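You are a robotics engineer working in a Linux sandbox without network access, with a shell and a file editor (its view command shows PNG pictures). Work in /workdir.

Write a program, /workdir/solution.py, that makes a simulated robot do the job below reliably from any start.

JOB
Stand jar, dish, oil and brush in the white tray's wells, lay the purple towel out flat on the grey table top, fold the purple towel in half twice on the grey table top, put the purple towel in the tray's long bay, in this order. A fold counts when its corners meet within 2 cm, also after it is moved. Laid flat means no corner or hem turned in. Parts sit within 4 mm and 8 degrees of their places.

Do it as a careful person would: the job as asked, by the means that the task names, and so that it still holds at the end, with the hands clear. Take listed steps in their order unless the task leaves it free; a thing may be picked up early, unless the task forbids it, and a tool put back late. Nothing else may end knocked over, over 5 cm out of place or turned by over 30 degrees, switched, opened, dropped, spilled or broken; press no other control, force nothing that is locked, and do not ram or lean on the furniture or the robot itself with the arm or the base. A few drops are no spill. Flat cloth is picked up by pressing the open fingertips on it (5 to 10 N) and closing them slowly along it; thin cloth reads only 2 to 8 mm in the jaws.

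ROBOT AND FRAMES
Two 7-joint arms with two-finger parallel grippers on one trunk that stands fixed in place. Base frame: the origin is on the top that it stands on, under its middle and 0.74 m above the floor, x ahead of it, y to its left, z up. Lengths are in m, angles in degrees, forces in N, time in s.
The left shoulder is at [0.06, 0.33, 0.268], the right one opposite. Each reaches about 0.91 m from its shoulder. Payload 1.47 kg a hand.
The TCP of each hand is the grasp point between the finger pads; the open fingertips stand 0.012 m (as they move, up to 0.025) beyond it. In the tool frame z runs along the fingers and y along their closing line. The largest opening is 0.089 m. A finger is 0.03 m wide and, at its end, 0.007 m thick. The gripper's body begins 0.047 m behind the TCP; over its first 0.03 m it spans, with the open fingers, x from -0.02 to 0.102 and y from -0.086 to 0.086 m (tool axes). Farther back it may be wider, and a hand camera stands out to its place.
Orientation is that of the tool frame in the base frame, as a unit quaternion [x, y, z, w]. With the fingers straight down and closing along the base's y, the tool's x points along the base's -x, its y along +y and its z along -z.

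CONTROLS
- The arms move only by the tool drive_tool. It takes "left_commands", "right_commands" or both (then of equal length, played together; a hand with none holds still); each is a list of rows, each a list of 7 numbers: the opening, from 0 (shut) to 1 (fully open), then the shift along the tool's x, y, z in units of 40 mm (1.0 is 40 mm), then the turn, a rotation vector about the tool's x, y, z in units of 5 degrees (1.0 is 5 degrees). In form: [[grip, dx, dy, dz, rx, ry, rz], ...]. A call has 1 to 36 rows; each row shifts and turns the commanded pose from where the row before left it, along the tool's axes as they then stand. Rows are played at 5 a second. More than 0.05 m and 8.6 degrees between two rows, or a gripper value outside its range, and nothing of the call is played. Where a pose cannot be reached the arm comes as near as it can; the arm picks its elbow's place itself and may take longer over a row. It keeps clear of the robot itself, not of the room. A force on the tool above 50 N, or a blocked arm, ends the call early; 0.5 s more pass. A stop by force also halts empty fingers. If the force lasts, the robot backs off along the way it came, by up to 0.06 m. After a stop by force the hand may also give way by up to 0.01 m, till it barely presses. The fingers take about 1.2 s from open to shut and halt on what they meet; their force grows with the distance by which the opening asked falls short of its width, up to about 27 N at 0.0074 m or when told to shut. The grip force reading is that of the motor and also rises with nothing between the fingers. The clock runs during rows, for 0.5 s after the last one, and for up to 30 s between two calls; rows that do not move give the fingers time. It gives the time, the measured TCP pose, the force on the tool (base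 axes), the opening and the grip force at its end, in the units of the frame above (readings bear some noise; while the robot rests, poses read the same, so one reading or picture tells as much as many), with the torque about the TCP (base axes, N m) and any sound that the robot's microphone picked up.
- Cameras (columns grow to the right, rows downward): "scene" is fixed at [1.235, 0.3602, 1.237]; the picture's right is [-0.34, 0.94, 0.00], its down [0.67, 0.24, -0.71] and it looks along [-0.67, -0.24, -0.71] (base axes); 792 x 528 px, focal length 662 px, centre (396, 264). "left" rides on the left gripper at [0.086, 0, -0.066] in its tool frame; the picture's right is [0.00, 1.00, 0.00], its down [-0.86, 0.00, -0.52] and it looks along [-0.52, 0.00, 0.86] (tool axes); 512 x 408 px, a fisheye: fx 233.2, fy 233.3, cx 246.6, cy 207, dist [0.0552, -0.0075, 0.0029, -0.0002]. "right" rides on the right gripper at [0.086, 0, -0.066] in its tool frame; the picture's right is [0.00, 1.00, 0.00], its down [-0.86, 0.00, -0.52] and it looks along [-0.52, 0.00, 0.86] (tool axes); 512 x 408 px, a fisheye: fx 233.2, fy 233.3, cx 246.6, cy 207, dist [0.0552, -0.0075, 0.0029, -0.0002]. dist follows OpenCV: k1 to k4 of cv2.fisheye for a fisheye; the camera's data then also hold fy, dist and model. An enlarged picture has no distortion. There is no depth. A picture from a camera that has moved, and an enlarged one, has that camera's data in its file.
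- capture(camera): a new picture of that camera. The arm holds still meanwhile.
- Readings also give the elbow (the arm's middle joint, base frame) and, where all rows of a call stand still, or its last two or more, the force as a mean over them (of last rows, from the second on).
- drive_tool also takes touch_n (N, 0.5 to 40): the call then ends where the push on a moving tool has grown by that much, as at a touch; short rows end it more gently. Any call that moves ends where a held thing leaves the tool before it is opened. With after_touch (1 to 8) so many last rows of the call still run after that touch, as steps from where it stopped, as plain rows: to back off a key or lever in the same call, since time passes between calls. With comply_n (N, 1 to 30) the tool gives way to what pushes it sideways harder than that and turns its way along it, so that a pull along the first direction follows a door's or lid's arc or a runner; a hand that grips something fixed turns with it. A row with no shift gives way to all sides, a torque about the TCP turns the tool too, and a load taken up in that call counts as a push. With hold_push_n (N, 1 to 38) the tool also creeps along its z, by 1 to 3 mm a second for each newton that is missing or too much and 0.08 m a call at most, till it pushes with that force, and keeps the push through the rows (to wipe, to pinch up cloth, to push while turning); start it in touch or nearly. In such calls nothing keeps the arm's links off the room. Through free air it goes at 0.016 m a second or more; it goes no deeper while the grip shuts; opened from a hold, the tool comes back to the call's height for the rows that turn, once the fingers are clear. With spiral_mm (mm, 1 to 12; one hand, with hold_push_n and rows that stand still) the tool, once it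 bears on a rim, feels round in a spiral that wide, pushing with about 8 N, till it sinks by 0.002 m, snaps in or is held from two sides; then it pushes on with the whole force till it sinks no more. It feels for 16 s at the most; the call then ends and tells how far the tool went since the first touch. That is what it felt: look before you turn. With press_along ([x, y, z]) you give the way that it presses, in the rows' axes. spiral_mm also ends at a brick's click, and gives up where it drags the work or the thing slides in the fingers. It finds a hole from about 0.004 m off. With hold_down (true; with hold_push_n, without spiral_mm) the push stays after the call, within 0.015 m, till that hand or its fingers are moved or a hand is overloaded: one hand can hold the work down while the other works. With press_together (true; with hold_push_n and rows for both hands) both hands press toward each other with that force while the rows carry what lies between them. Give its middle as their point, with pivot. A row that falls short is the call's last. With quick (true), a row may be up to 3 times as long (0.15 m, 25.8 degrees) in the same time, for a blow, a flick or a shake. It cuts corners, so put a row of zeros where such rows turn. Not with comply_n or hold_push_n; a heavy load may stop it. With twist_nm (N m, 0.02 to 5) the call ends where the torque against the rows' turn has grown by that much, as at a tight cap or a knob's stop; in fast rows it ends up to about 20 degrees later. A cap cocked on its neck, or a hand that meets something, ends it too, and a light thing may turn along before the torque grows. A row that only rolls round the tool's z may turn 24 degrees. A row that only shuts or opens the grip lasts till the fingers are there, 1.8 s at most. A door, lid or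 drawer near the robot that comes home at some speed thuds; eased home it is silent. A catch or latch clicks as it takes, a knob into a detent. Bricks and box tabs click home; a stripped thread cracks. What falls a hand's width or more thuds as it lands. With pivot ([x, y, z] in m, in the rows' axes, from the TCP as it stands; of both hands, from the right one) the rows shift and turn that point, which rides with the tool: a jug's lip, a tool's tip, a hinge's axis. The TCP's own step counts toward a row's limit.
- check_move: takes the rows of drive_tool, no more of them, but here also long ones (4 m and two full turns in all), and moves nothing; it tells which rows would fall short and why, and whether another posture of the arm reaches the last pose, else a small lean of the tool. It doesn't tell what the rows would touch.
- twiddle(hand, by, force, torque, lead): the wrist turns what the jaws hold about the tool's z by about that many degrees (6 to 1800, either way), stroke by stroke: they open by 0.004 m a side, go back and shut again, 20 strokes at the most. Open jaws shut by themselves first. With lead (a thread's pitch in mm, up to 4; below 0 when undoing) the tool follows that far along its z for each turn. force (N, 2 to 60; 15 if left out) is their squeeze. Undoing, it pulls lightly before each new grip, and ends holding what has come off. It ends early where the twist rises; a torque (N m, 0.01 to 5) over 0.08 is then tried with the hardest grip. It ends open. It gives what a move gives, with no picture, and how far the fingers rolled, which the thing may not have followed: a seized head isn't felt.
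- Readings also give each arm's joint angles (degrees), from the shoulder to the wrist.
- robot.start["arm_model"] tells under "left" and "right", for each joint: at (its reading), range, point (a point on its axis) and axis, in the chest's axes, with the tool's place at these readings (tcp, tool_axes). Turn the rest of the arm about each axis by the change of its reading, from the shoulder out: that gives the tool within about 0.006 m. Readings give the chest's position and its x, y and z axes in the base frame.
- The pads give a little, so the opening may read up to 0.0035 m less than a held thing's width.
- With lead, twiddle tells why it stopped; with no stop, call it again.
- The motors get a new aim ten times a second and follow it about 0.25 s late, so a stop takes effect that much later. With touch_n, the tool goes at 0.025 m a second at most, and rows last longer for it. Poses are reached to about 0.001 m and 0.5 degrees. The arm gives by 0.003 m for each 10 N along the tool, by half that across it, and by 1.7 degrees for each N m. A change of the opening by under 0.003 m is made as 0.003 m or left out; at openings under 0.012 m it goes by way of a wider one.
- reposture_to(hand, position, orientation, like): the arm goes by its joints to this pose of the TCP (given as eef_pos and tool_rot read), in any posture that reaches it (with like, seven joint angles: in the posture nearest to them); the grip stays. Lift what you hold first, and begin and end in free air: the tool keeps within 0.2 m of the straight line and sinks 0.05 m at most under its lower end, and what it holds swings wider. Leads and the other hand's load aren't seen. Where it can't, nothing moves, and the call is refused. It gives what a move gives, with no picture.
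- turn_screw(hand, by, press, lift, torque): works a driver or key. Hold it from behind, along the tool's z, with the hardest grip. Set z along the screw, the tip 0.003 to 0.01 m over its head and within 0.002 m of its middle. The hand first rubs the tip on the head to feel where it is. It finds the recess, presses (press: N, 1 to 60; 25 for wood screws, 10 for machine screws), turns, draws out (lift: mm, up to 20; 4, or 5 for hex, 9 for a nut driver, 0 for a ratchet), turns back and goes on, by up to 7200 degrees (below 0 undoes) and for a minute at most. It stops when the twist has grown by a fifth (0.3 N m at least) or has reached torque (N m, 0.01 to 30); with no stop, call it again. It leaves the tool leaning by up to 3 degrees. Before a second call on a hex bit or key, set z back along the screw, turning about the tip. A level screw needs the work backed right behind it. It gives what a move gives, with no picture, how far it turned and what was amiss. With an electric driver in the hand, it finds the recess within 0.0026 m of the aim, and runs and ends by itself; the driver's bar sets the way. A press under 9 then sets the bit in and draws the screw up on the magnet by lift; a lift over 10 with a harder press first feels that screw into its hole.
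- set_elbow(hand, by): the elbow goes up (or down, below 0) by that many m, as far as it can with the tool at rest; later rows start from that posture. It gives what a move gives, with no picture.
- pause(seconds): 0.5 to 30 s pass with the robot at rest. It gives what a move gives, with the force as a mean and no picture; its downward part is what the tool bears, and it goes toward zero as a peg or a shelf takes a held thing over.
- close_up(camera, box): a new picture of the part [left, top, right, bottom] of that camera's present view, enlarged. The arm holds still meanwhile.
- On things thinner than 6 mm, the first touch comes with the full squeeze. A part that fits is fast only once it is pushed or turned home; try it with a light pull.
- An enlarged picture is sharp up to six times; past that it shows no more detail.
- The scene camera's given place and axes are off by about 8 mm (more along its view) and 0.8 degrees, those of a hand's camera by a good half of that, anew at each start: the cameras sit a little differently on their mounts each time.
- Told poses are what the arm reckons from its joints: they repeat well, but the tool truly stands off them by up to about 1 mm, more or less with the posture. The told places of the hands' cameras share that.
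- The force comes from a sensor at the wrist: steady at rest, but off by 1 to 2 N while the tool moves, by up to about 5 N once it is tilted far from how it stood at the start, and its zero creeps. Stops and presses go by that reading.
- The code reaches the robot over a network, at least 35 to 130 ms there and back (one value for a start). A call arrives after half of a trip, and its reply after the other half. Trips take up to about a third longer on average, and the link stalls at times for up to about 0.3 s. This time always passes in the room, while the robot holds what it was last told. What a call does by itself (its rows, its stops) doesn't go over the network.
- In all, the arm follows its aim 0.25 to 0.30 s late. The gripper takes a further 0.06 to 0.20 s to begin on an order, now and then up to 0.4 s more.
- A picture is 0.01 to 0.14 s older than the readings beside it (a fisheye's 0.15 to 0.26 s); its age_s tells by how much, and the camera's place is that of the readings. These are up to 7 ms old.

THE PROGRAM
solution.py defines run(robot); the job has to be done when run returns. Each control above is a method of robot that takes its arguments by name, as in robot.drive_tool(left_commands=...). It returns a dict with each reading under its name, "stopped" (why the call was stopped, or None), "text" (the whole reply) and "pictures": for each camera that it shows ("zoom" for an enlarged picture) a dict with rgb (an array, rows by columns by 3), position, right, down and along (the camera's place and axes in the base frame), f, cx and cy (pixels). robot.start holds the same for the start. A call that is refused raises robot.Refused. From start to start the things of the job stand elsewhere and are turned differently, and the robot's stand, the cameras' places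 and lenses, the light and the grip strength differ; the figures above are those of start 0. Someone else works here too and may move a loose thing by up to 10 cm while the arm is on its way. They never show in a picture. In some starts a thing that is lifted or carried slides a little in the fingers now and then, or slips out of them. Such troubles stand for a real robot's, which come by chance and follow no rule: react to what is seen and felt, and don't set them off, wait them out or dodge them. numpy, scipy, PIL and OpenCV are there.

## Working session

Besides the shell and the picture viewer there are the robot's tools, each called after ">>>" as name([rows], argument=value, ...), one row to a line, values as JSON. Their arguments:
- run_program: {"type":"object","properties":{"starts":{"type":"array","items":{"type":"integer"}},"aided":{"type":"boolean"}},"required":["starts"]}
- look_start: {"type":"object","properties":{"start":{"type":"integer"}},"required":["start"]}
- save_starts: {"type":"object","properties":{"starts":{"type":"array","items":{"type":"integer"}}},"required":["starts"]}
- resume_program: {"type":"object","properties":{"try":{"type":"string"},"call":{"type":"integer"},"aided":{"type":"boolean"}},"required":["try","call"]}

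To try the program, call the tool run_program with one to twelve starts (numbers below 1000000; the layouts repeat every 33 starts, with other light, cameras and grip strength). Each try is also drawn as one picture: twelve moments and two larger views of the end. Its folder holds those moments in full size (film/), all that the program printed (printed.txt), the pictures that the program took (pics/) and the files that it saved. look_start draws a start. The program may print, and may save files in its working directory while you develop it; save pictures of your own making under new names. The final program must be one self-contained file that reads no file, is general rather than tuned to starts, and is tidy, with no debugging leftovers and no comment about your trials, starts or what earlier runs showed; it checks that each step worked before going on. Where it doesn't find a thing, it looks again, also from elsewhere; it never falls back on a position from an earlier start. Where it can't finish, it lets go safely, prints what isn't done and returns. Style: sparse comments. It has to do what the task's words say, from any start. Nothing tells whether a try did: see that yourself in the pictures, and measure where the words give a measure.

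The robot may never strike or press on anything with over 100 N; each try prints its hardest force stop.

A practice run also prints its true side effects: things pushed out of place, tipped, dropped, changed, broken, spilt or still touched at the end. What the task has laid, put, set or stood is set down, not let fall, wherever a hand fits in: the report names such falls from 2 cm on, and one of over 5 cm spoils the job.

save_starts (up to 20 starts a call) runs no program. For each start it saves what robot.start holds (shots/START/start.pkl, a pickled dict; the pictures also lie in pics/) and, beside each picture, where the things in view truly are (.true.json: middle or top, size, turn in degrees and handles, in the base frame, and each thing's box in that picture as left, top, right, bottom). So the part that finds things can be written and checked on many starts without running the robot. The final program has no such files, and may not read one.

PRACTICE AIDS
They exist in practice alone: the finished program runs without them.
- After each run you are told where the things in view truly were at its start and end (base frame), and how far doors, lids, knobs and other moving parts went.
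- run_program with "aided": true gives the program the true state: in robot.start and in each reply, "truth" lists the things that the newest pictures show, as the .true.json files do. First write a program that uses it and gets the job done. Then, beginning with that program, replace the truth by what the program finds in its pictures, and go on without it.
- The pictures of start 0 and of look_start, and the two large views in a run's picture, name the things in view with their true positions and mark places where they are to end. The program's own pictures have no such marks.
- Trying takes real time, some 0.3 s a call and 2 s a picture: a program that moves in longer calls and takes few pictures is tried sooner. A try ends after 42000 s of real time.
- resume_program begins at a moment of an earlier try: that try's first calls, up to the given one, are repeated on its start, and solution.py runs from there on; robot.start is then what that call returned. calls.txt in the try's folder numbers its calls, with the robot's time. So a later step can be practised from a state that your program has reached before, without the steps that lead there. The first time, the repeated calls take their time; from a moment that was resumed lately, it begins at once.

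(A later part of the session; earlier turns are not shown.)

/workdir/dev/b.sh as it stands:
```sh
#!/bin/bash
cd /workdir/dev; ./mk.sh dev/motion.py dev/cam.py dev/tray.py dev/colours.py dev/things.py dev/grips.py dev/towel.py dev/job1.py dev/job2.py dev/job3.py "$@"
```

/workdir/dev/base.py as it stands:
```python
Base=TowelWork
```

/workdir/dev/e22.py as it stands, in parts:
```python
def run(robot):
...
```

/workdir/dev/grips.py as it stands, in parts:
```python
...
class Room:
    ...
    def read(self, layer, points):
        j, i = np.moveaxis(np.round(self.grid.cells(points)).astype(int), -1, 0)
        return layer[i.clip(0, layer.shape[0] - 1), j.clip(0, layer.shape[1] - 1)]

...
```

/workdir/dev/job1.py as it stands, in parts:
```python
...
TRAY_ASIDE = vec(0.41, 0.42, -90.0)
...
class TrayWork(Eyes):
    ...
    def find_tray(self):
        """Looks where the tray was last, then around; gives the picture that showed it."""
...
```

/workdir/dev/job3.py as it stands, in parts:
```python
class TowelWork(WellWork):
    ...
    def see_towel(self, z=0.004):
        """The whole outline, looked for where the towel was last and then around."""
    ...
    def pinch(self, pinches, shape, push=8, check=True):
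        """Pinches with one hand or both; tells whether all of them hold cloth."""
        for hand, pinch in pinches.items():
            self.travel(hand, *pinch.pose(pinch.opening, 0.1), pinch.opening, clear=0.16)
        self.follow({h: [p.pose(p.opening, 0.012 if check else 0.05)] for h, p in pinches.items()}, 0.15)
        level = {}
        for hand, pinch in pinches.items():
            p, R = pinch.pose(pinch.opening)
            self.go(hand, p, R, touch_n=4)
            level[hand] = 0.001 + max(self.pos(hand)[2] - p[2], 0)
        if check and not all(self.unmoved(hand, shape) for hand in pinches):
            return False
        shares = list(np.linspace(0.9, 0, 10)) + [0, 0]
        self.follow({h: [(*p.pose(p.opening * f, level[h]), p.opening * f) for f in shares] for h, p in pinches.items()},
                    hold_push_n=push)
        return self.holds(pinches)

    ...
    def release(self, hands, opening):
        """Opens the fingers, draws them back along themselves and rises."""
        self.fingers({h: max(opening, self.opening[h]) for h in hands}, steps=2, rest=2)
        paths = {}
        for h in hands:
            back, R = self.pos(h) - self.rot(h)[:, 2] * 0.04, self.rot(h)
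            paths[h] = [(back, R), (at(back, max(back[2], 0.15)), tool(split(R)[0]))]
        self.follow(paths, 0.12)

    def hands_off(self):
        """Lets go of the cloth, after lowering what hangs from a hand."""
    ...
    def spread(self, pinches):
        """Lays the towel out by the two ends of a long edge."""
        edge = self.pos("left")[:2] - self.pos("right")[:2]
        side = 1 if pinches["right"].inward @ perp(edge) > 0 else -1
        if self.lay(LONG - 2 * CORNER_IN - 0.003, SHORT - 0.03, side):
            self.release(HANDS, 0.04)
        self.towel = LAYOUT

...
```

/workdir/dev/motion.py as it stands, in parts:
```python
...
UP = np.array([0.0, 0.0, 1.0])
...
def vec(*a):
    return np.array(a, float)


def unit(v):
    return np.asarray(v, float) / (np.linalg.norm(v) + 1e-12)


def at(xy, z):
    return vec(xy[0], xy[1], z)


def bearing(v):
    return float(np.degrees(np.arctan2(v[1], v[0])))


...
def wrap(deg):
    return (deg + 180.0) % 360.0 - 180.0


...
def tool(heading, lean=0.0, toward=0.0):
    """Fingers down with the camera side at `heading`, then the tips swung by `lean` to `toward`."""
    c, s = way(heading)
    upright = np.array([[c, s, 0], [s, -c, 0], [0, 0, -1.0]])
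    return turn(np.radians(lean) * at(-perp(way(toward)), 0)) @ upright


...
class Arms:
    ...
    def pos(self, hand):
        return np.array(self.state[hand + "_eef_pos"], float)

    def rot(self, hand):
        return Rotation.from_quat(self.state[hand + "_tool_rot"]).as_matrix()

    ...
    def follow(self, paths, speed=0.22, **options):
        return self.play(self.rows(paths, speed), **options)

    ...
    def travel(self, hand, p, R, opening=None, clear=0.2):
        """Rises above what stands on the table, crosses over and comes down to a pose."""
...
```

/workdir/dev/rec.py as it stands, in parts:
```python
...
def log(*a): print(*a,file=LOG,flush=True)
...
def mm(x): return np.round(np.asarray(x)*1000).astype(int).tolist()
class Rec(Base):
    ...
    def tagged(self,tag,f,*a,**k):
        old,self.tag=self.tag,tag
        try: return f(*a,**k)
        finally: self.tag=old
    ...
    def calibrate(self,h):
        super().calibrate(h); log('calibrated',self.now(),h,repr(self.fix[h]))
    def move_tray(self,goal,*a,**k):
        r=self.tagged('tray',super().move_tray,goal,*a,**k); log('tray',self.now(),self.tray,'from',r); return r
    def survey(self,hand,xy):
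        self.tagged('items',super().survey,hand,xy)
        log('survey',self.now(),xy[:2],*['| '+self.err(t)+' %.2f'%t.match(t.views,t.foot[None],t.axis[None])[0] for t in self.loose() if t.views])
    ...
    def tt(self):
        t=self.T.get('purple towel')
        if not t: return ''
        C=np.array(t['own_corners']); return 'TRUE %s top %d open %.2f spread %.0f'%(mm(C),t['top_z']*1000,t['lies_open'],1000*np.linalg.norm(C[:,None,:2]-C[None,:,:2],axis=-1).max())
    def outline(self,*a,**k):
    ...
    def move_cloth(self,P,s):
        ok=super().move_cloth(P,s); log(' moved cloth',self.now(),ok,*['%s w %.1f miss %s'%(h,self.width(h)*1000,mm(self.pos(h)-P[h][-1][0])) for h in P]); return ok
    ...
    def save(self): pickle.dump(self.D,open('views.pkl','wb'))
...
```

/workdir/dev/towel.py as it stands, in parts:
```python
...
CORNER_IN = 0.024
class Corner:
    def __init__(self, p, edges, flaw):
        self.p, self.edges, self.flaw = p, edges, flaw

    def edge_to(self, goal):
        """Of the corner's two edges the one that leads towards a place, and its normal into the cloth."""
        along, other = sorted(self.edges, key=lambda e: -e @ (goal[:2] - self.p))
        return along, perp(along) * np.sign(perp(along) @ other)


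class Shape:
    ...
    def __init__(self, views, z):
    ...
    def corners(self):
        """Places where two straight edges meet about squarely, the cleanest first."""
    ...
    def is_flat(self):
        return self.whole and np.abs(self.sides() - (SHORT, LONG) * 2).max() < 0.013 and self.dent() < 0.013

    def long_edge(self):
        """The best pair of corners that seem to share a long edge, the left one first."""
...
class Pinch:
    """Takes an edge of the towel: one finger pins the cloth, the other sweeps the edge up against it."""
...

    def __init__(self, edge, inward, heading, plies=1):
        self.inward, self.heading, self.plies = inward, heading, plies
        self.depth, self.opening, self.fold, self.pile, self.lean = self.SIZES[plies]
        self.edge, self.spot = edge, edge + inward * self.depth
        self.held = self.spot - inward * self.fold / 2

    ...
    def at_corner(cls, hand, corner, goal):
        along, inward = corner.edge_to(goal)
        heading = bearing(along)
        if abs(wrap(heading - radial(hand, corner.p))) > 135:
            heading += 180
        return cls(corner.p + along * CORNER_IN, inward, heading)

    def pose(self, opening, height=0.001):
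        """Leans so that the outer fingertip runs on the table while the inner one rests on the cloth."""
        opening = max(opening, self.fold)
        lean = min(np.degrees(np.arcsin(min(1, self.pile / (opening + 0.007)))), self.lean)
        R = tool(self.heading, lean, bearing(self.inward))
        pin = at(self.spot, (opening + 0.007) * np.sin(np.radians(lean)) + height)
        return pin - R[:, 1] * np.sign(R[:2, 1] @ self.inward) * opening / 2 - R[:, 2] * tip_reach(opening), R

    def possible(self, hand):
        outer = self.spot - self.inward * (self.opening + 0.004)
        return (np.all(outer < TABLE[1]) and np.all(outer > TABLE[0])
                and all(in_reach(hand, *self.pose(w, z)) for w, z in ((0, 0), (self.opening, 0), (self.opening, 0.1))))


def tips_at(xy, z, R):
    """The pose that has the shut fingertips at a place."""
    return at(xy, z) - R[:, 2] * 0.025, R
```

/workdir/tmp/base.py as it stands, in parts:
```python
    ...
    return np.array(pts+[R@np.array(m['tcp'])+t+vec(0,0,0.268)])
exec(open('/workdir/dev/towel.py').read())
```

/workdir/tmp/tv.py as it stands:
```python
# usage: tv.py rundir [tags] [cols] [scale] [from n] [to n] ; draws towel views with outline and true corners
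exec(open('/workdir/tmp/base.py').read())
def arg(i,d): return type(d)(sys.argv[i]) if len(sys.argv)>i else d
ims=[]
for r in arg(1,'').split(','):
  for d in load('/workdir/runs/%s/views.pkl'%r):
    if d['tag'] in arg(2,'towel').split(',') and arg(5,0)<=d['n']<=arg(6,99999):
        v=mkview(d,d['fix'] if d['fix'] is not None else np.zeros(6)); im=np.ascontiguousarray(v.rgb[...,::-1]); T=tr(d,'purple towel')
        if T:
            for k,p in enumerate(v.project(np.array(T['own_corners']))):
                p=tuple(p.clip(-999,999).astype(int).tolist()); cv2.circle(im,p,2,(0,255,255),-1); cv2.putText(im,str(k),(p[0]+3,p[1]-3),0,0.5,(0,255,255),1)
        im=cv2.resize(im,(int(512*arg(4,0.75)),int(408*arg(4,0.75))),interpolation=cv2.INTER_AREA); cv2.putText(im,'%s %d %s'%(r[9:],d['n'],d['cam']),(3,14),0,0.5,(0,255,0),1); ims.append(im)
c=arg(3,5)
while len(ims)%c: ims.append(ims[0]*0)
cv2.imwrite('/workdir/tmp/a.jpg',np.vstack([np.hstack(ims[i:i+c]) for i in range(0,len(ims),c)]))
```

View /workdir/tmp/a.jpg

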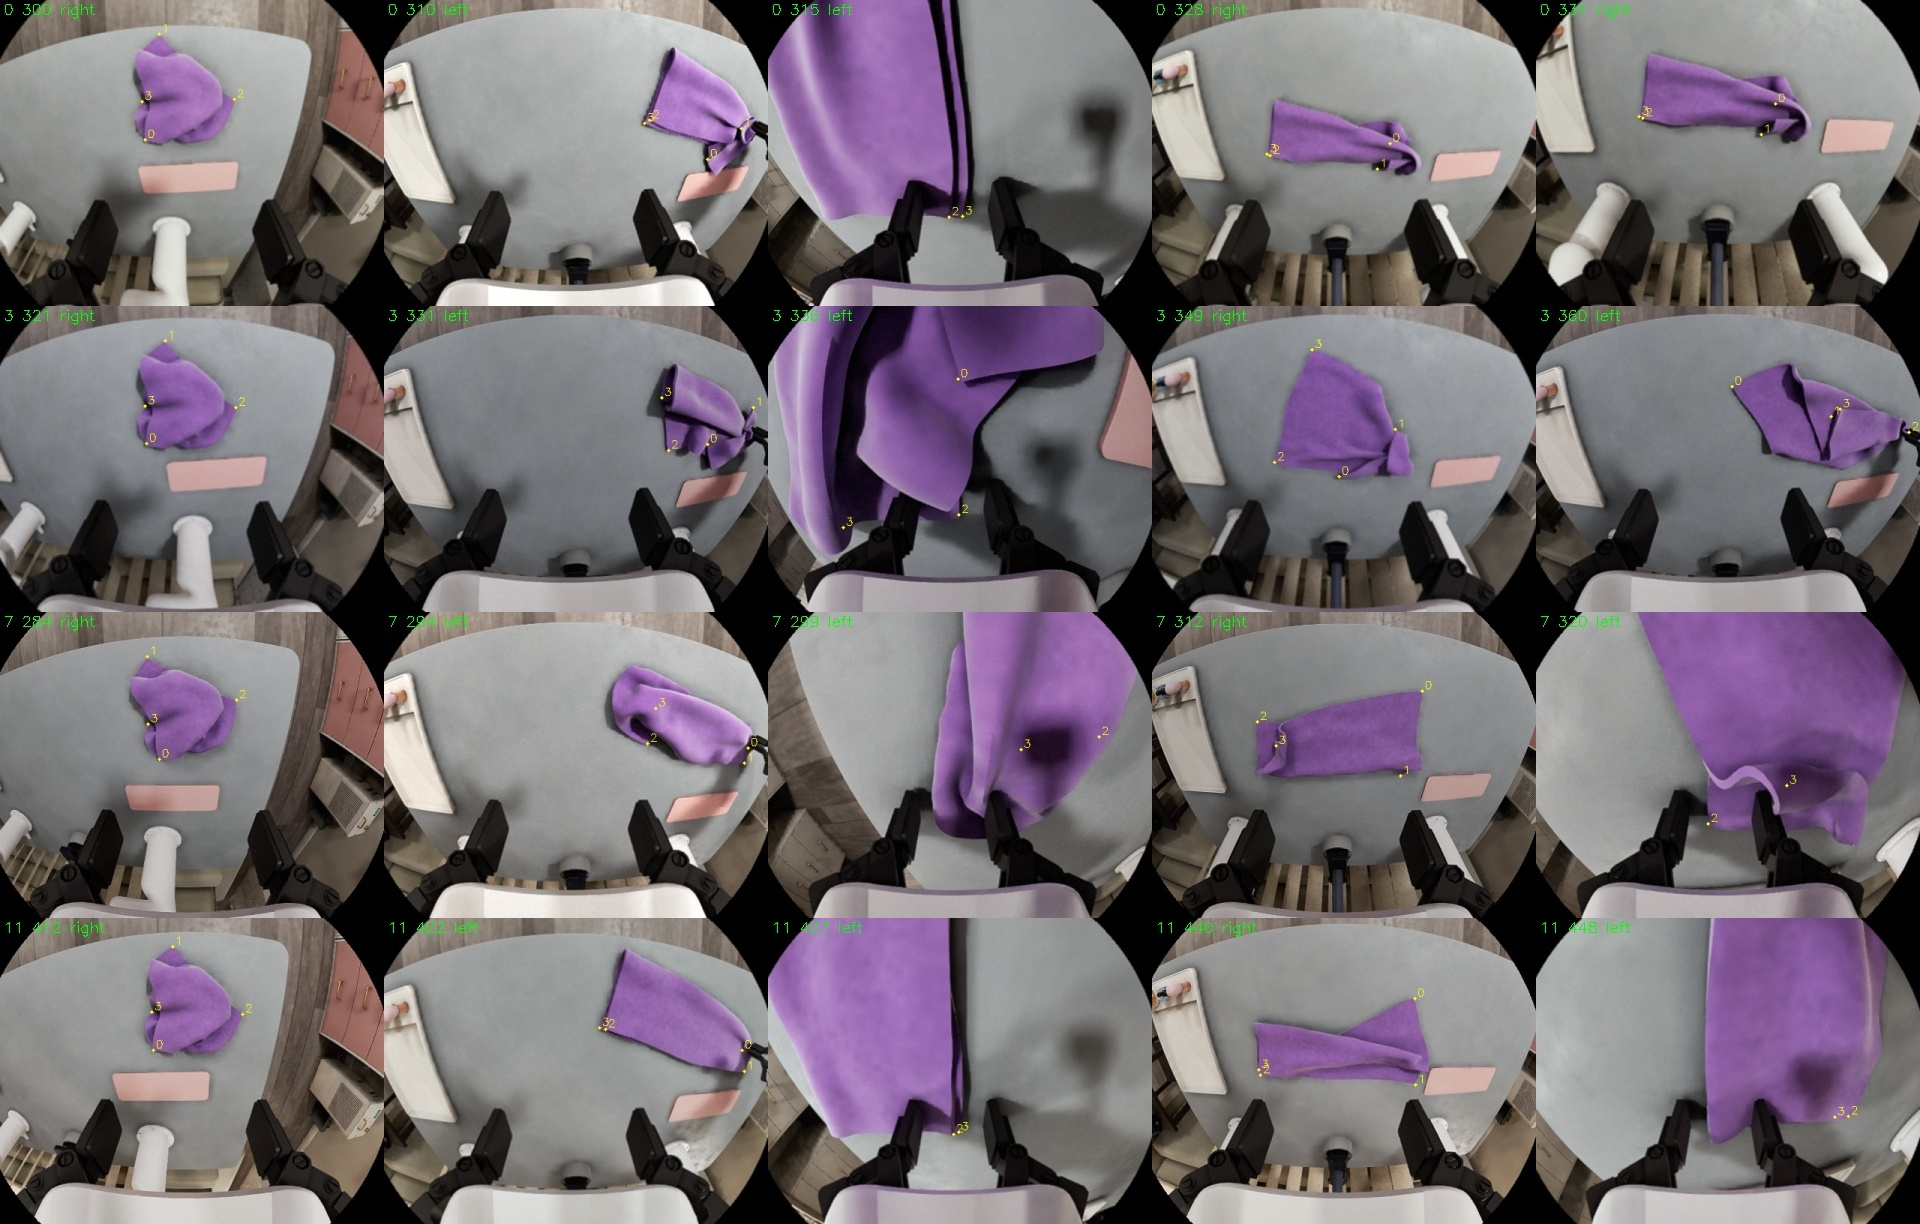

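```bash
cd /workdir && sed -n 200,344p dev/dbg.py | grep -v "^ *st(A\|^ *gaps(" | sed -n 30,150p | cut -c1-240; python3 - <<'E'
import subprocess,cv2,numpy as np
rows=[]
for s,a,b in ((0,370,435),(3,358,412),(3,412,445),(7,333,395)):
    subprocess.run(['python3','/workdir/tmp/tv.py','042_start%d'%s,'towel,unmoved' if a==412 else 'towel','9','0.62',str(a),str(b)]); rows.append(cv2.imread('/workdir/tmp/a.jpg')[:252,:317*6])
cv2.imwrite('/workdir/tmp/a.jpg',np.vstack(rows))
E
```

```text
    b=bearing(n)
    A.follow({h:[tipat(c+n*0.033,0.04,tool(hd,lmax,b)),tipat(c+n*0.045,zc,tool(hd,lean,b))]},0.08); st(A,'up',h)
    hd2=bearing(side*perp(n2))
    def T(d,z,l): return tipat(to-n2*d,z+floor,tool(hd2,l,bearing(n2)))
    A.follow({h:[T(-0.03,zc,lean)]},0.12); st(A,'over',h)
    A.follow({h:[T(-0.025,0.11,lean),T(0.01,0.07,lean),T(0.034,0.035,lean),T(0.036,0.014,lean)]},0.06); st(A,'laid',h)
    unhand(A,h,0.04)
    A.go(h,A.pos(h)+UP*0.1)
    t=zoomto(A,at(to,0.01),0.3); gaps(t); return t
def hem_of(t):
    C=own(t); c=C.mean(0); K=np.array(t['corners'])[:,:2]; i=int(np.argmin(np.linalg.norm(K-c,axis=1)))
    nb=[K[(i+1)%4],K[(i-1)%4]]; nb.sort(key=lambda p:np.linalg.norm(p-K[i]))
    n=unit(nb[1]-K[i]+K[(i+2)%4]-nb[0]); e=perp(n); e=e if e@(nb[0]-c)>0 else -e
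    return c+n*np.max((C-c)@n),n,e
def carryD(A,h,t,to,n2,floor=0.004,s=0.05,inset=0.012,w=0.06,tt=0.014,push=9,side=1):
    c,n,e=hem_of(t); hd=bearing(side*perp(n)); print('hem',c,n,e,hd)
    p=c+e*s+n*(inset+w/2)
    A.settle(h,at(p,0.15),tool(hd))
    gather(A,h,p,hd,w,push,tt)
    A.follow({h:[tipat(p+n*0.01,0.06,tool(hd)),tipat(p+n*0.06,0.15,tool(hd)),tipat(p+n*0.07,0.2,tool(hd))]},0.1); st(A,'up',h)
    hd2=bearing(side*perp(n2)); e2=perp(n2)*np.sign(perp(n)@e)
    def T(d,z,l=0): return tipat(to-n2*d+e2*(s-0.069),z+floor,tool(hd2,l,bearing(n2)))
    A.follow({h:[T(-0.08,0.2)]},0.12); st(A,'over',h)
    A.follow({h:[T(-0.08,0.165),T(-0.03,0.135),T(0.03,0.085),T(0.062,0.045)]},0.08); st(A,'laid',h)
    spread(A,h,T(0.055,0)[0][:2],hd2,floor,w+0.005,tt+0.002)
    A.go(h,A.pos(h)+UP*0.1)
    t=zoomto(A,at(to,0.01),0.3); gaps(t); return t
def dragC(A,h,t,legs,final,floor=0.004,D=0.036,tt=0.015,lmax=30,lean=30,push=6,side=-1,zc=0.09,L=0.115,Lflat=0.135,look=True):
    c,n=crease_of(t); hd=bearing(side*perp(n))
    A.settle(h,at(c,0.15),tool(hd))
    scoop(A,{h:dict(spot=c+n*D,n=n,hd=hd,w=D+0.024,we=0.014,t=tt,lmax=lmax)},push=push)
    P=c+n*(D-0.008+Lflat); th=bearing(-n)
    def T(P,th,z,L,l): return tipat(P+way(th)*L,z,tool(bearing(side*perp(-way(th))),l,th+180))
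    A.follow({h:[T(P,th,0.03,Lflat,lmax),T(P,th,zc,L,lean)]},0.06)
    for Q in legs:
        th2=th+wrap((bearing(Q-P) if np.ndim(Q) else Q)-th)
        W=[T(P,a,zc,L,lean) for a in np.linspace(th,th2,2+int(abs(th2-th)/8))[1:]]; th=th2
        if np.ndim(Q): P=Q; W.append(T(P,th,zc,L,lean))
        A.follow({h:W},0.08); st(A,'leg',h)
    A.follow({h:[T(final,th,0.04,Lflat-0.003,lean),T(final,th,0.014+floor,Lflat,lean)]},0.06); st(A,'laid',h)
    unhand(A,h,0.04)
    A.go(h,A.pos(h)+UP*0.1)
    t=zoomto(A,at(P,0.01),0.35); gaps(t); return t
def tips(spot,n,hd,gap,zi,zo):
    """inner pad tip at (spot,zi); outer finger `gap` away (level), lowest point at zo"""
    l=np.arctan2(zi-zo,gap)
    for _ in range(5): l=np.arctan2(zi-zo-0.007*max(np.sin(l),0),gap)
    w=gap/np.cos(l)
    p,R=sweep_pose(spot,n,hd,np.degrees(l),w,zi); return p,R,w
def trayto(A,H,goal=0):
    t=truth(A.robot.close_up(camera="scene",box=[350,250,620,480]),"manicure tray"); c,yaw=vec(*t["centre"][:2]),t["yaw"]
    def pose(c,yaw,z=0.031): return at(c+way(yaw)*0.0975,z),tool(yaw+90)
    A.settle('left',*pose(c,yaw,0.15))
    A.follow({"left":[pose(c,yaw,0.1)+(0.025,),pose(c,yaw)+(0.025,)]})
    A.fingers({"left":0},rest=1)
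    A.follow({"left":[pose(H,yaw)]+[pose(H,a) for a in np.linspace(yaw,goal,20)]},0.08)
    A.fingers({"left":0.025},rest=1); A.go("left",A.pos("left")+UP*0.15)
def dragIn(A,t,H,D=0.036,tt=0.015,lean=20,push=6,zc=0.06,yend=0.05,w=0.04,side=-1):
    h='left'; c,n=crease_of(t); hd=bearing(side*perp(n)); print('crease',c,n,hd)
    A.settle(h,at(c,0.15),tool(hd))
    scoop(A,{h:dict(spot=c+n*D,n=n,hd=hd,w=D+0.024,we=0.014,t=tt,lmax=lean)},push=push)
    def T(p,z,n): return tipat(p,z,tool(bearing(side*perp(n)),lean,bearing(n)))
    p=c+n*(D-0.008); n2=vec(0,-1)
    A.follow({h:[T(p,0.03,n),T(p-n*0.03,0.035,n),T(vec(H[0],-0.03),0.04,n2)]},0.08); st(A,'drag',h)
    A.follow({h:[T(vec(H[0],0.02),zc,n2),T(H+vec(0,yend-0.06),zc,n2)]},0.08); st(A,'drag',h)
    A.follow({h:[T(H+vec(0,yend-0.01),0.04,n2),T(H+vec(0,yend),0.016,n2)]},0.06); st(A,'laid',h)
    unhand(A,h,w)
    A.go(h,vec(0.3,0.5,0.25))
    t=zoomto(A,vec(H[0],0.2,0.02),0.3); gaps(t); print(t['corners']); return t
def fold2c(A,C,s=0.07,D=0.036,short=0.02,lean=50,apex=0.16,zend=0.022,lmax=30,yaw=0,over=0.0,t=0.008):
    b=(C[2]+C[3])/2; a=(C[0]+C[1])/2
    n=unit(b-a); e=perp(n)
    hd=bearing(e); h='right'
    A.go('left',vec(0.35,0.45,0.25),tool(0))
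    A.settle(h,at(a,0.15),tool(hd))
    scoop(A,{'right':dict(spot=a+e*s+n*D,n=n,hd=hd,w=D+0.018,we=0.012,t=t,lmax=lmax)})
    p0=a+e*s+n*(D-0.007); p1=b+e*s-n*short
    back=bearing(-n)
    prof=[(0.04,0.045,-20),(0.22,0.72*apex,0),(0.5,apex,0.4*lean),(0.75,0.7*apex,0.8*lean),(0.93+over,0.055,lean),(1+over,zend+0.012,lean),(1,zend,lean)]
    def path(prof): return [tipat(p0+(p1-p0)*f,z,tool(hd+yaw*f,l,back+yaw*f)) for f,z,l in prof]
    A.follow({'right':path(prof)},0.1); st(A,'end','right')
    unhand(A,h,0.024)
    A.go('right',vec(0.35,-0.55,0.25),tool(0))
    t=zoomto(A,at(b-n*0.09+e*0.07,0.01),0.22); gaps(t); print(t['corners']); return t
def dragIn(A,t,H,D=0.036,tt=0.015,lean=20,dlean=-15,push=6,zc=0.06,yend=0.05,w=0.04,side=1,zl=0.02):
    h='left'; c,n=crease_of(t); hd=bearing(side*perp(n)); print('crease',c,n,hd)
    A.settle(h,at(c,0.15),tool(hd))
    scoop(A,{h:dict(spot=c+n*D,n=n,hd=hd,w=D+0.024,we=0.014,t=tt,lmax=lean)},push=push)
    def T(p,z,n,l=dlean): return tipat(p,z,tool(bearing(side*perp(n)),l,bearing(n)))
    p=c+n*(D-0.008); n2=vec(0,-1)
    A.follow({h:[T(p,0.025,n,lean),T(p-n*0.01,0.03,n),T(p-n*0.04,0.035,n),T(vec(H[0],-0.03),0.04,n2)]},0.08); st(A,'drag',h)
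    A.follow({h:[T(vec(H[0],0.02),zc,n2),T(H+vec(0,yend-0.06),zc,n2)]},0.08); st(A,'drag',h)
    A.follow({h:[T(H+vec(0,yend-0.01),0.04,n2),T(H+vec(0,yend),zl,n2)]},0.06); st(A,'laid',h)
    R=A.rot(h); A.go(h,A.pos(h)+vec(0,0.012,0),R,w,speed=0.03); A.fingers({h:w},rest=1); A.go(h,A.pos(h)+UP*0.1,speed=0.1)
    A.go(h,vec(0.3,0.5,0.25))
    t=zoomto(A,vec(H[0],0.2,0.02),0.3); gaps(t); print(t['corners']); return t
```

View /workdir/tmp/a.jpg

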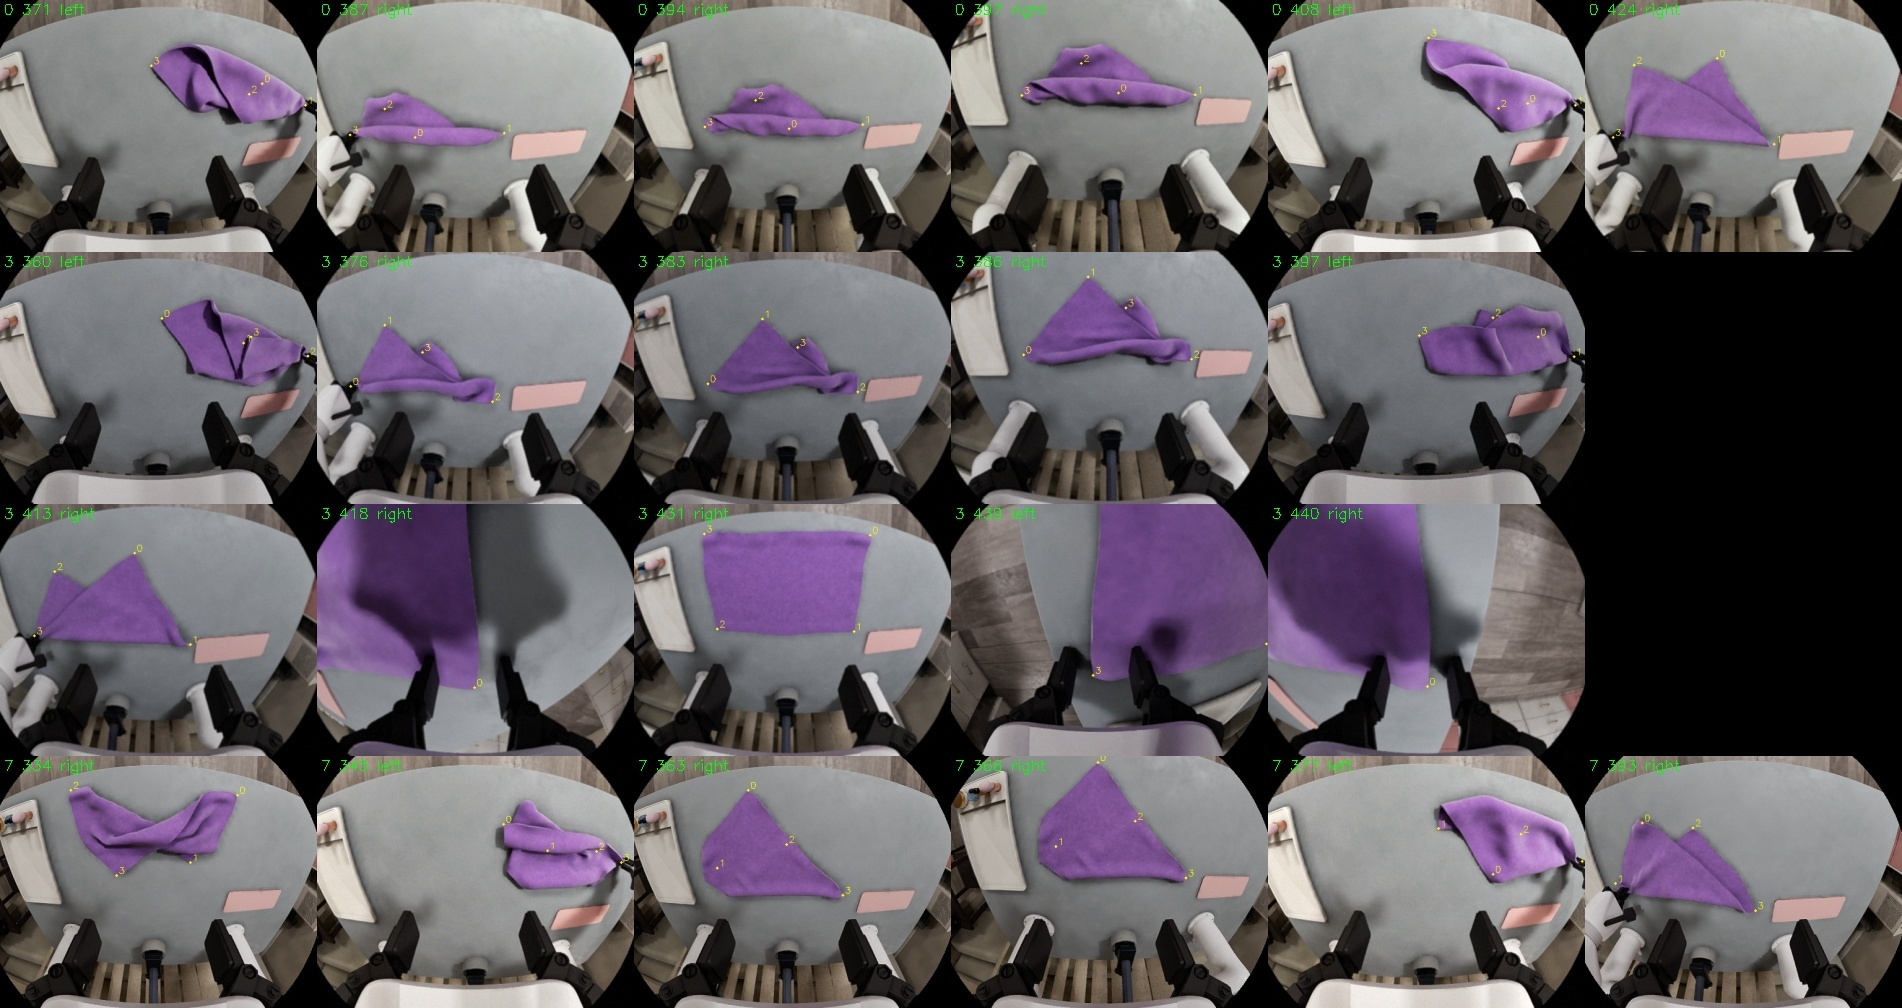

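```bash
cd /workdir && python3 - <<'E'
s=open('dev/towel.py').read()
s=s.replace('''    def __init__(self, edge, inward, heading, plies=1):
        self.inward, self.heading, self.plies = inward, heading, plies
''','''    def __init__(self, edge, inward, heading, plies=1, run_in=(0, 0)):
        self.inward, self.heading, self.run_in = inward, heading, at(run_in, 0)
''')
s=s.replace("return cls(corner.p + along * CORNER_IN, inward, heading)","return cls(corner.p + along * CORNER_IN, inward, heading, run_in=0.018 * (along + inward))")
open('dev/towel.py','w').write(s)
s=open('dev/job3.py').read()
s=s.replace('''        for hand, pinch in pinches.items():
            self.travel(hand, *pinch.pose(pinch.opening, 0.1), pinch.opening, clear=0.16)
        self.follow({h: [p.pose(p.opening, 0.012 if check else 0.05)] for h, p in pinches.items()}, 0.15)
''','''        paths = {}
        for hand, pinch in pinches.items():
            p, R = pinch.pose(pinch.opening, 0.006)
            self.travel(hand, p - pinch.run_in + UP * 0.095, R, pinch.opening, clear=0.16)
            paths[hand] = [(p - pinch.run_in + UP * 0.02, R), (p - pinch.run_in, R), (p - pinch.run_in, R), (p, R)]
        self.follow(paths, 0.1)
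''')
open('dev/job3.py','w').write(s)
E
cat > dev/e23.py <<'E'
def stereo(A,xy,z=0.25,half=150):
    V=[A.tagged('stereo',A.look,'right',xy+vec(0,s),z,0,at(xy,0.02),half) for s in (-0.07,0.07)]
def near(s,p): return min(s.corners(),key=lambda c:np.linalg.norm(c.p-p[:2]))
def run(robot):
    A=Rec(robot); A.limit=700
    try:
        A.find_tray(); A.calibrate('left'); A.calibrate('right')
        A.move_tray(TRAY_ASIDE); A.room.survey(A.tray)
        A.towel=vec(0.46,-0.36); s=A.see_towel(); stereo(A,s.middle,0.25,110)
        C=np.array(A.T['purple towel']['own_corners']); a,b=near(s,C[1]),near(s,C[2])
        P=Pinch.at_corner('right',a,b.p)
        ok=A.pinch({'right':P},s,check=False); A.tagged('unmoved',A.shot,'right')
        goal=vec(0.52,max(b.p[1]+0.35,-0.14)); along=unit(b.p-goal)
        hd=P.heading+wrap(bearing(along)-bearing(a.edge_to(b.p)[0]))
        path=[(A.pos('right')+UP*0.015,A.rot('right')),tips_at((P.held+goal)/2+vec(0.02,0),0.02,tool((P.heading+hd)/2)),tips_at(goal,0.015,tool(hd)),tips_at(goal+vec(0,0.01),0.009,tool(hd))]
        A.move_cloth({'right':path},0.1); A.release(['right'],0.04)
        A.towel=(goal+b.p)/2-vec(0.04,0); s=A.see_towel(); stereo(A,s.middle)
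        C=np.array(A.T['purple towel']['own_corners']); a,b=near(s,C[1]),near(s,C[2]); log('pairs',[(mm(p.p),mm(q.p)) for p,q in s.long_edge()])
        pinches={'left':Pinch.at_corner('left',a,b.p),'right':Pinch.at_corner('right',b,a.p)}
        log('possible',[p.possible(h) for h,p in pinches.items()])
        if A.pinch(pinches,s): A.spread(pinches)
        A.hands_off(); s=A.see_towel(); stereo(A,s.middle,0.3,180); log('FLAT',s.is_flat())
    except Exception:
        log(traceback.format_exc()); print('EXC',traceback.format_exc()[-100:])
    finally: A.save()
E
dev/b.sh dev/base.py dev/rec.py dev/e23.py
```

```text
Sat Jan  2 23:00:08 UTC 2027
```

>>> run_program(starts=[0,3,11,21], aided=true)

```text
start 0: the program ran to its end; ended at 160 s after 98 calls; force stops 0; side effects: none; picture: runs/043_start0/film.png
truly, at the start (base frame, m): manicure tray middle [0.312, 0.238, 0.009], turned -98.0 degrees; hand cream jar middle [0.237, -0.255, 0.024], turned 22.0 degrees; dappen dish middle [0.228, -0.388, 0.02], turned -107.0 degrees; cuticle oil bottle middle [0.316, -0.495, 0.044], turned 0.0 degrees; dust brush middle [0.199, -0.51, 0.013], turned -85.0 degrees; purple towel middle [0.48, -0.365, 0.022], its own corners [[0.4, -0.291, 0.027], [0.607, -0.33, 0.004], [0.48, -0.478, 0.003], [0.477, -0.289, 0.007]], 27% lying open; grey table top top [0.225, -0.05, 0.0], turned 90.0 degrees; tray's long bay top [0.276, 0.243, 0.004], turned -98.0 degrees
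truly, at the end (base frame, m): manicure tray middle [0.407, 0.421, 0.009], turned -90.0 degrees; hand cream jar middle [0.237, -0.255, 0.024], turned 22.0 degrees; dappen dish middle [0.228, -0.388, 0.02], turned -107.0 degrees; cuticle oil bottle middle [0.316, -0.495, 0.044], turned 0.0 degrees; dust brush middle [0.199, -0.51, 0.013], turned -85.0 degrees; purple towel middle [0.483, -0.271, 0.02], its own corners [[0.39, -0.279, 0.036], [0.524, -0.086, 0.003], [0.531, -0.421, 0.003], [0.463, -0.246, 0.003]], 32% lying open; grey table top top [0.225, -0.05, 0.0], turned 90.0 degrees; tray's long bay top [0.371, 0.42, 0.004], turned -90.0 degrees; care board middle [0.279, -0.385, 0.003], turned 93.0 degrees

start 3: the program ran to its end; ended at 171 s after 103 calls; force stops 0; side effects: none; picture: runs/043_start3/film.png
truly, at the start (base frame, m): manicure tray middle [0.359, 0.288, 0.009], turned -176.0 degrees; hand cream jar middle [0.303, -0.252, 0.024], turned 85.0 degrees; dappen dish middle [0.298, -0.496, 0.021], turned -130.0 degrees; cuticle oil bottle middle [0.29, -0.441, 0.044], turned -80.0 degrees; dust brush middle [0.214, -0.353, 0.038], turned 13.0 degrees; purple towel middle [0.45, -0.299, 0.022], its own corners [[0.372, -0.222, 0.027], [0.578, -0.267, 0.004], [0.447, -0.412, 0.003], [0.449, -0.222, 0.007]], 27% lying open; grey table top top [0.225, -0.05, 0.0], turned 90.0 degrees; tray's long bay top [0.357, 0.324, 0.004], turned -176.0 degrees
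truly, at the end (base frame, m): manicure tray middle [0.413, 0.421, 0.009], turned -90.0 degrees; hand cream jar middle [0.303, -0.252, 0.024], turned 85.0 degrees; dappen dish middle [0.298, -0.496, 0.021], turned -130.0 degrees; cuticle oil bottle middle [0.29, -0.441, 0.044], turned -80.0 degrees; dust brush middle [0.214, -0.353, 0.038], turned 13.0 degrees; purple towel middle [0.445, -0.015, 0.003], its own corners [[0.3, 0.196, 0.003], [0.577, 0.193, 0.008], [0.588, -0.206, 0.003], [0.318, -0.223, 0.003]], 100% lying open; grey table top top [0.225, -0.05, 0.0], turned 90.0 degrees; tray's long bay top [0.377, 0.42, 0.004], turned -90.0 degrees

start 11: the program ran to its end; ended at 183 s after 103 calls; force stops 0; side effects: none; picture: runs/043_start11/film.png
truly, at the start (base frame, m): manicure tray middle [0.339, 0.3, 0.009], turned -110.0 degrees; hand cream jar middle [0.287, -0.246, 0.025], turned -173.0 degrees; dappen dish middle [0.237, -0.384, 0.021], turned -84.0 degrees; cuticle oil bottle middle [0.174, -0.322, 0.013], turned 94.0 degrees; dust brush middle [0.267, -0.531, 0.012], turned 13.0 degrees; purple towel middle [0.468, -0.441, 0.022], its own corners [[0.39, -0.364, 0.027], [0.596, -0.411, 0.004], [0.463, -0.554, 0.003], [0.468, -0.365, 0.007]], 27% lying open; grey table top top [0.225, -0.05, 0.0], turned 90.0 degrees; tray's long bay top [0.305, 0.312, 0.004], turned -110.0 degrees; care board middle [0.272, -0.368, 0.003], turned 91.0 degrees
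truly, at the end (base frame, m): manicure tray middle [0.41, 0.42, 0.009], turned -90.0 degrees; hand cream jar middle [0.287, -0.246, 0.025], turned -173.0 degrees; dappen dish middle [0.237, -0.384, 0.021], turned -84.0 degrees; cuticle oil bottle middle [0.174, -0.322, 0.013], turned 94.0 degrees; dust brush middle [0.267, -0.531, 0.012], turned 13.0 degrees; purple towel middle [0.448, -0.007, 0.003], its own corners [[0.31, 0.207, 0.003], [0.584, 0.2, 0.006], [0.582, -0.205, 0.003], [0.313, -0.213, 0.003]], 100% lying open; grey table top top [0.225, -0.05, 0.0], turned 90.0 degrees; tray's long bay top [0.374, 0.42, 0.004], turned -90.0 degrees

start 21: the program ran to its end; ended at 156 s after 98 calls; force stops 0; side effects: none; picture: runs/043_start21/film.png
truly, at the start (base frame, m): manicure tray middle [0.347, 0.269, 0.009], turned -161.0 degrees; hand cream jar middle [0.224, -0.236, 0.023], turned -57.0 degrees; dappen dish middle [0.293, -0.352, 0.021], turned 108.0 degrees; cuticle oil bottle middle [0.233, -0.357, 0.044], turned -163.0 degrees; dust brush middle [0.232, -0.412, 0.044], turned -8.0 degrees; purple towel middle [0.465, -0.403, 0.022], its own corners [[0.414, -0.306, 0.027], [0.597, -0.412, 0.004], [0.428, -0.51, 0.003], [0.487, -0.33, 0.007]], 27% lying open; grey table top top [0.225, -0.05, 0.0], turned 90.0 degrees; tray's long bay top [0.335, 0.303, 0.004], turned -161.0 degrees
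truly, at the end (base frame, m): manicure tray middle [0.409, 0.42, 0.009], turned -90.0 degrees; hand cream jar middle [0.224, -0.236, 0.023], turned -57.0 degrees; dappen dish middle [0.293, -0.352, 0.021], turned 108.0 degrees; cuticle oil bottle middle [0.233, -0.357, 0.044], turned -163.0 degrees; dust brush middle [0.232, -0.412, 0.044], turned -8.0 degrees; purple towel middle [0.48, -0.285, 0.02], its own corners [[0.384, -0.288, 0.034], [0.518, -0.102, 0.013], [0.519, -0.441, 0.003], [0.465, -0.263, 0.003]], 33% lying open; grey table top top [0.225, -0.05, 0.0], turned 90.0 degrees; tray's long bay top [0.373, 0.42, 0.004], turned -90.0 degrees; care board middle [0.267, -0.374, 0.003], turned 89.0 degrees
```

```bash
cd /workdir; for s in 0 3 11 21; do echo == $s; tail -n +4 runs/043_start$s/log.txt | cut -c1-230; done; python3 - <<'E'
import subprocess,cv2,numpy as np
rows=[]
for s in (0,3,11,21):
    subprocess.run(['python3','/workdir/tmp/tv.py','043_start%d'%s,'stereo,unmoved','12','0.55']); im=cv2.imread('/workdir/tmp/a.jpg')[:224]; w=281
    rows.append(np.hstack([im[:,w:w*8]]))
cv2.imwrite('/workdir/tmp/a.jpg',np.vstack(rows))
E
```

```text
== 0
outline [49 88s 2m] whole True area 0.27 size [201, 223] sides [209, 186, 150, 94] dent 43 corners [(602, -333, 1.9), (476, -477, 2.4), (392, -437, 2.5), (386, -289, 2.6), (577, -287, 3.0)] 
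       TRUE [[400, -291, 27], [607, -330, 4], [480, -478, 3], [477, -289, 7]] top 53 open 0.27 spread 211
 pinch [60 108s 3m] True right [584, -347] hd 38 w 6.8 dz -2
 moved cloth [62 112s 3m] True right w 4.8 miss [-2, 0, -4]
outline [69 122s 4m] whole True area 0.32 size [174, 339] sides [92, 328, 46, 308] dent 77 corners [(375, -276, 1.1), (529, -419, 1.3), (525, -88, 2.2), (437, -411, 2.7), (468, -114, 3.0)] 
       TRUE [[390, -279, 36], [526, -86, 3], [531, -421, 3], [463, -246, 3]] top 69 open 0.33 spread 335
pairs []
possible [True, True]
!! moved [83 139s 4m] left TRUE [[390, -279, 36], [525, -86, 3], [531, -421, 3], [463, -246, 3]] top 69 open 0.32 spread 335
 pinch [83 139s 4m] False left [527, -112] hd -85 w 48.5 dz -2 right [531, -395] hd 85 w 47.9 dz -1
outline [92 154s 5m] whole True area 0.32 size [174, 340] sides [94, 331, 43, 310] dent 78 corners [(373, -277, 1.2), (529, -420, 1.3), (523, -87, 2.1), (436, -411, 2.6), (465, -117, 3.0)] 
       TRUE [[390, -279, 36], [524, -86, 3], [531, -421, 3], [463, -246, 3]] top 69 open 0.32 spread 335
FLAT False
== 3
outline [49 86s 2m] whole True area 0.28 size [197, 237] sides [129, 195, 184, 132] dent 36 corners [(576, -265, 0.8), (445, -410, 2.0), (357, -217, 2.6), (537, -210, 2.7), (359, -365, 2.8)] 
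       TRUE [[372, -222, 27], [578, -267, 4], [447, -412, 3], [449, -222, 7]] top 53 open 0.27 spread 211
 pinch [60 106s 3m] True right [557, -280] hd 38 w 6.1 dz -2
 moved cloth [62 109s 3m] True right w 4.5 miss [-3, 1, -4]
outline [69 118s 4m] whole True area 0.37 size [188, 354] sides [92, 351, 71, 320] dent 80 corners [(345, -190, 0.9), (484, -374, 1.1), (528, -23, 2.3), (458, -42, 2.6), (395, -360, 2.8)] 
       TRUE [[348, -193, 13], [531, -25, 3], [486, -376, 3], [443, -204, 3]] top 65 open 0.38 spread 354
pairs [([528, -23], [484, -374])]
possible [True, True]
 pinch [85 141s 5m] True left [530, -47] hd -85 w 3.2 dz 2 right [489, -350] hd 80 w 4.8 dz -2
 moved cloth [86 144s 5m] True left w 2.9 miss [-1, 2, -6] right w 4.8 miss [-2, 0, -4]
 moved cloth [88 151s 5m] True left w 2.9 miss [2, -1, 1] right w 4.8 miss [0, 1, -1]
 laid (0.364, 0.24500000000000002, 1) 0.36140136836087516
outline [97 164s 6m] whole True area 0.99 size [281, 427] sides [263, 402, 271, 416] dent 12 corners [(573, 195, 0.8), (584, -211, 1.0), (319, -223, 1.2), (300, 195, 1.3)] 
       TRUE [[300, 196, 3], [577, 193, 8], [588, -206, 3], [318, -223, 3]] top 10 open 1.00 spread 495
FLAT False
== 11
outline [49 87s 2m] whole True area 0.26 size [195, 219] sides [196, 208, 145, 92] dent 24 corners [(597, -409, 1.1), (380, -508, 2.3), (566, -371, 2.3), (382, -367, 2.4), (463, -551, 2.9)] 
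       TRUE [[390, -364, 27], [596, -411, 4], [463, -554, 3], [468, -365, 7]] top 53 open 0.27 spread 211
 pinch [60 110s 3m] True right [578, -423] hd -143 w 6.8 dz 1
 moved cloth [62 114s 3m] True right w 4.4 miss [-2, 2, -1]
outline [69 125s 4m] whole True area 0.35 size [181, 351] sides [114, 331, 47, 318] dent 75 corners [(563, -424, 1.2), (518, -93, 1.9), (383, -303, 1.9), (450, -435, 2.8), (484, -447, 3.2)] 
       TRUE [[385, -311, 24], [518, -96, 8], [563, -426, 3], [448, -297, 3]] top 63 open 0.37 spread 333
pairs []
possible [True, True]
 pinch [85 151s 5m] True left [522, -117] hd -81 w 6.8 dz -2 right [559, -400] hd 99 w 6.0 dz 0
 moved cloth [86 154s 6m] True left w 6.4 miss [0, 1, -5] right w 6.0 miss [-1, 0, -5]
 moved cloth [88 161s 6m] True left w 6.8 miss [-1, -1, 0] right w 6.0 miss [1, -1, -1]
 laid (0.364, 0.24500000000000002, 1) 0.35450313806157957
outline [97 175s 6m] whole True area 0.98 size [276, 427] sides [263, 404, 267, 412] dent 14 corners [(318, -207, 1.1), (315, 209, 1.4), (581, -203, 1.4), (584, 205, 1.4)] 
       TRUE [[310, 207, 3], [584, 200, 6], [582, -205, 3], [313, -213, 3]] top 8 open 1.00 spread 494
FLAT False
== 21
outline [49 86s 2m] whole True area 0.27 size [195, 221] sides [198, 210, 147, 92] dent 23 corners [(595, -410, 0.7), (578, -365, 2.1), (402, -306, 2.4), (359, -444, 2.6), (426, -509, 2.7)] 
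       TRUE [[414, -306, 27], [597, -412, 4], [428, -510, 3], [487, -330, 7]] top 53 open 0.27 spread 211
 pinch [60 106s 3m] True right [573, -419] hd 21 w 6.4 dz -2
 moved cloth [62 109s 3m] True right w 4.4 miss [0, 0, -4]
outline [69 119s 4m] whole True area 0.33 size [173, 361] sides [93, 353, 18, 342] dent 80 corners [(517, -441, 1.2), (372, -284, 1.5), (516, -82, 2.3), (427, -426, 2.8), (483, -101, 4.3)] 
       TRUE [[386, -287, 35], [520, -96, 26], [519, -441, 3], [466, -264, 3]] top 68 open 0.33 spread 345
pairs [([516, -82], [517, -441])]
possible [True, True]
!! moved [83 136s 4m] left TRUE [[385, -288, 34], [511, -121, 4], [519, -441, 4], [465, -263, 3]] top 66 open 0.32 spread 320
 pinch [83 136s 4m] False left [523, -105] hd -72 w 48.3 dz -1 right [522, -417] hd 79 w 48.1 dz -2
outline [92 150s 5m] whole True area 0.33 size [174, 345] sides [94, 338, 36, 316] dent 76 corners [(517, -441, 1.1), (369, -289, 1.3), (513, -100, 1.5), (425, -426, 2.7), (464, -126, 2.9)] 
       TRUE [[384, -288, 34], [518, -102, 13], [519, -441, 3], [465, -263, 3]] top 66 open 0.33 spread 339
FLAT False
```

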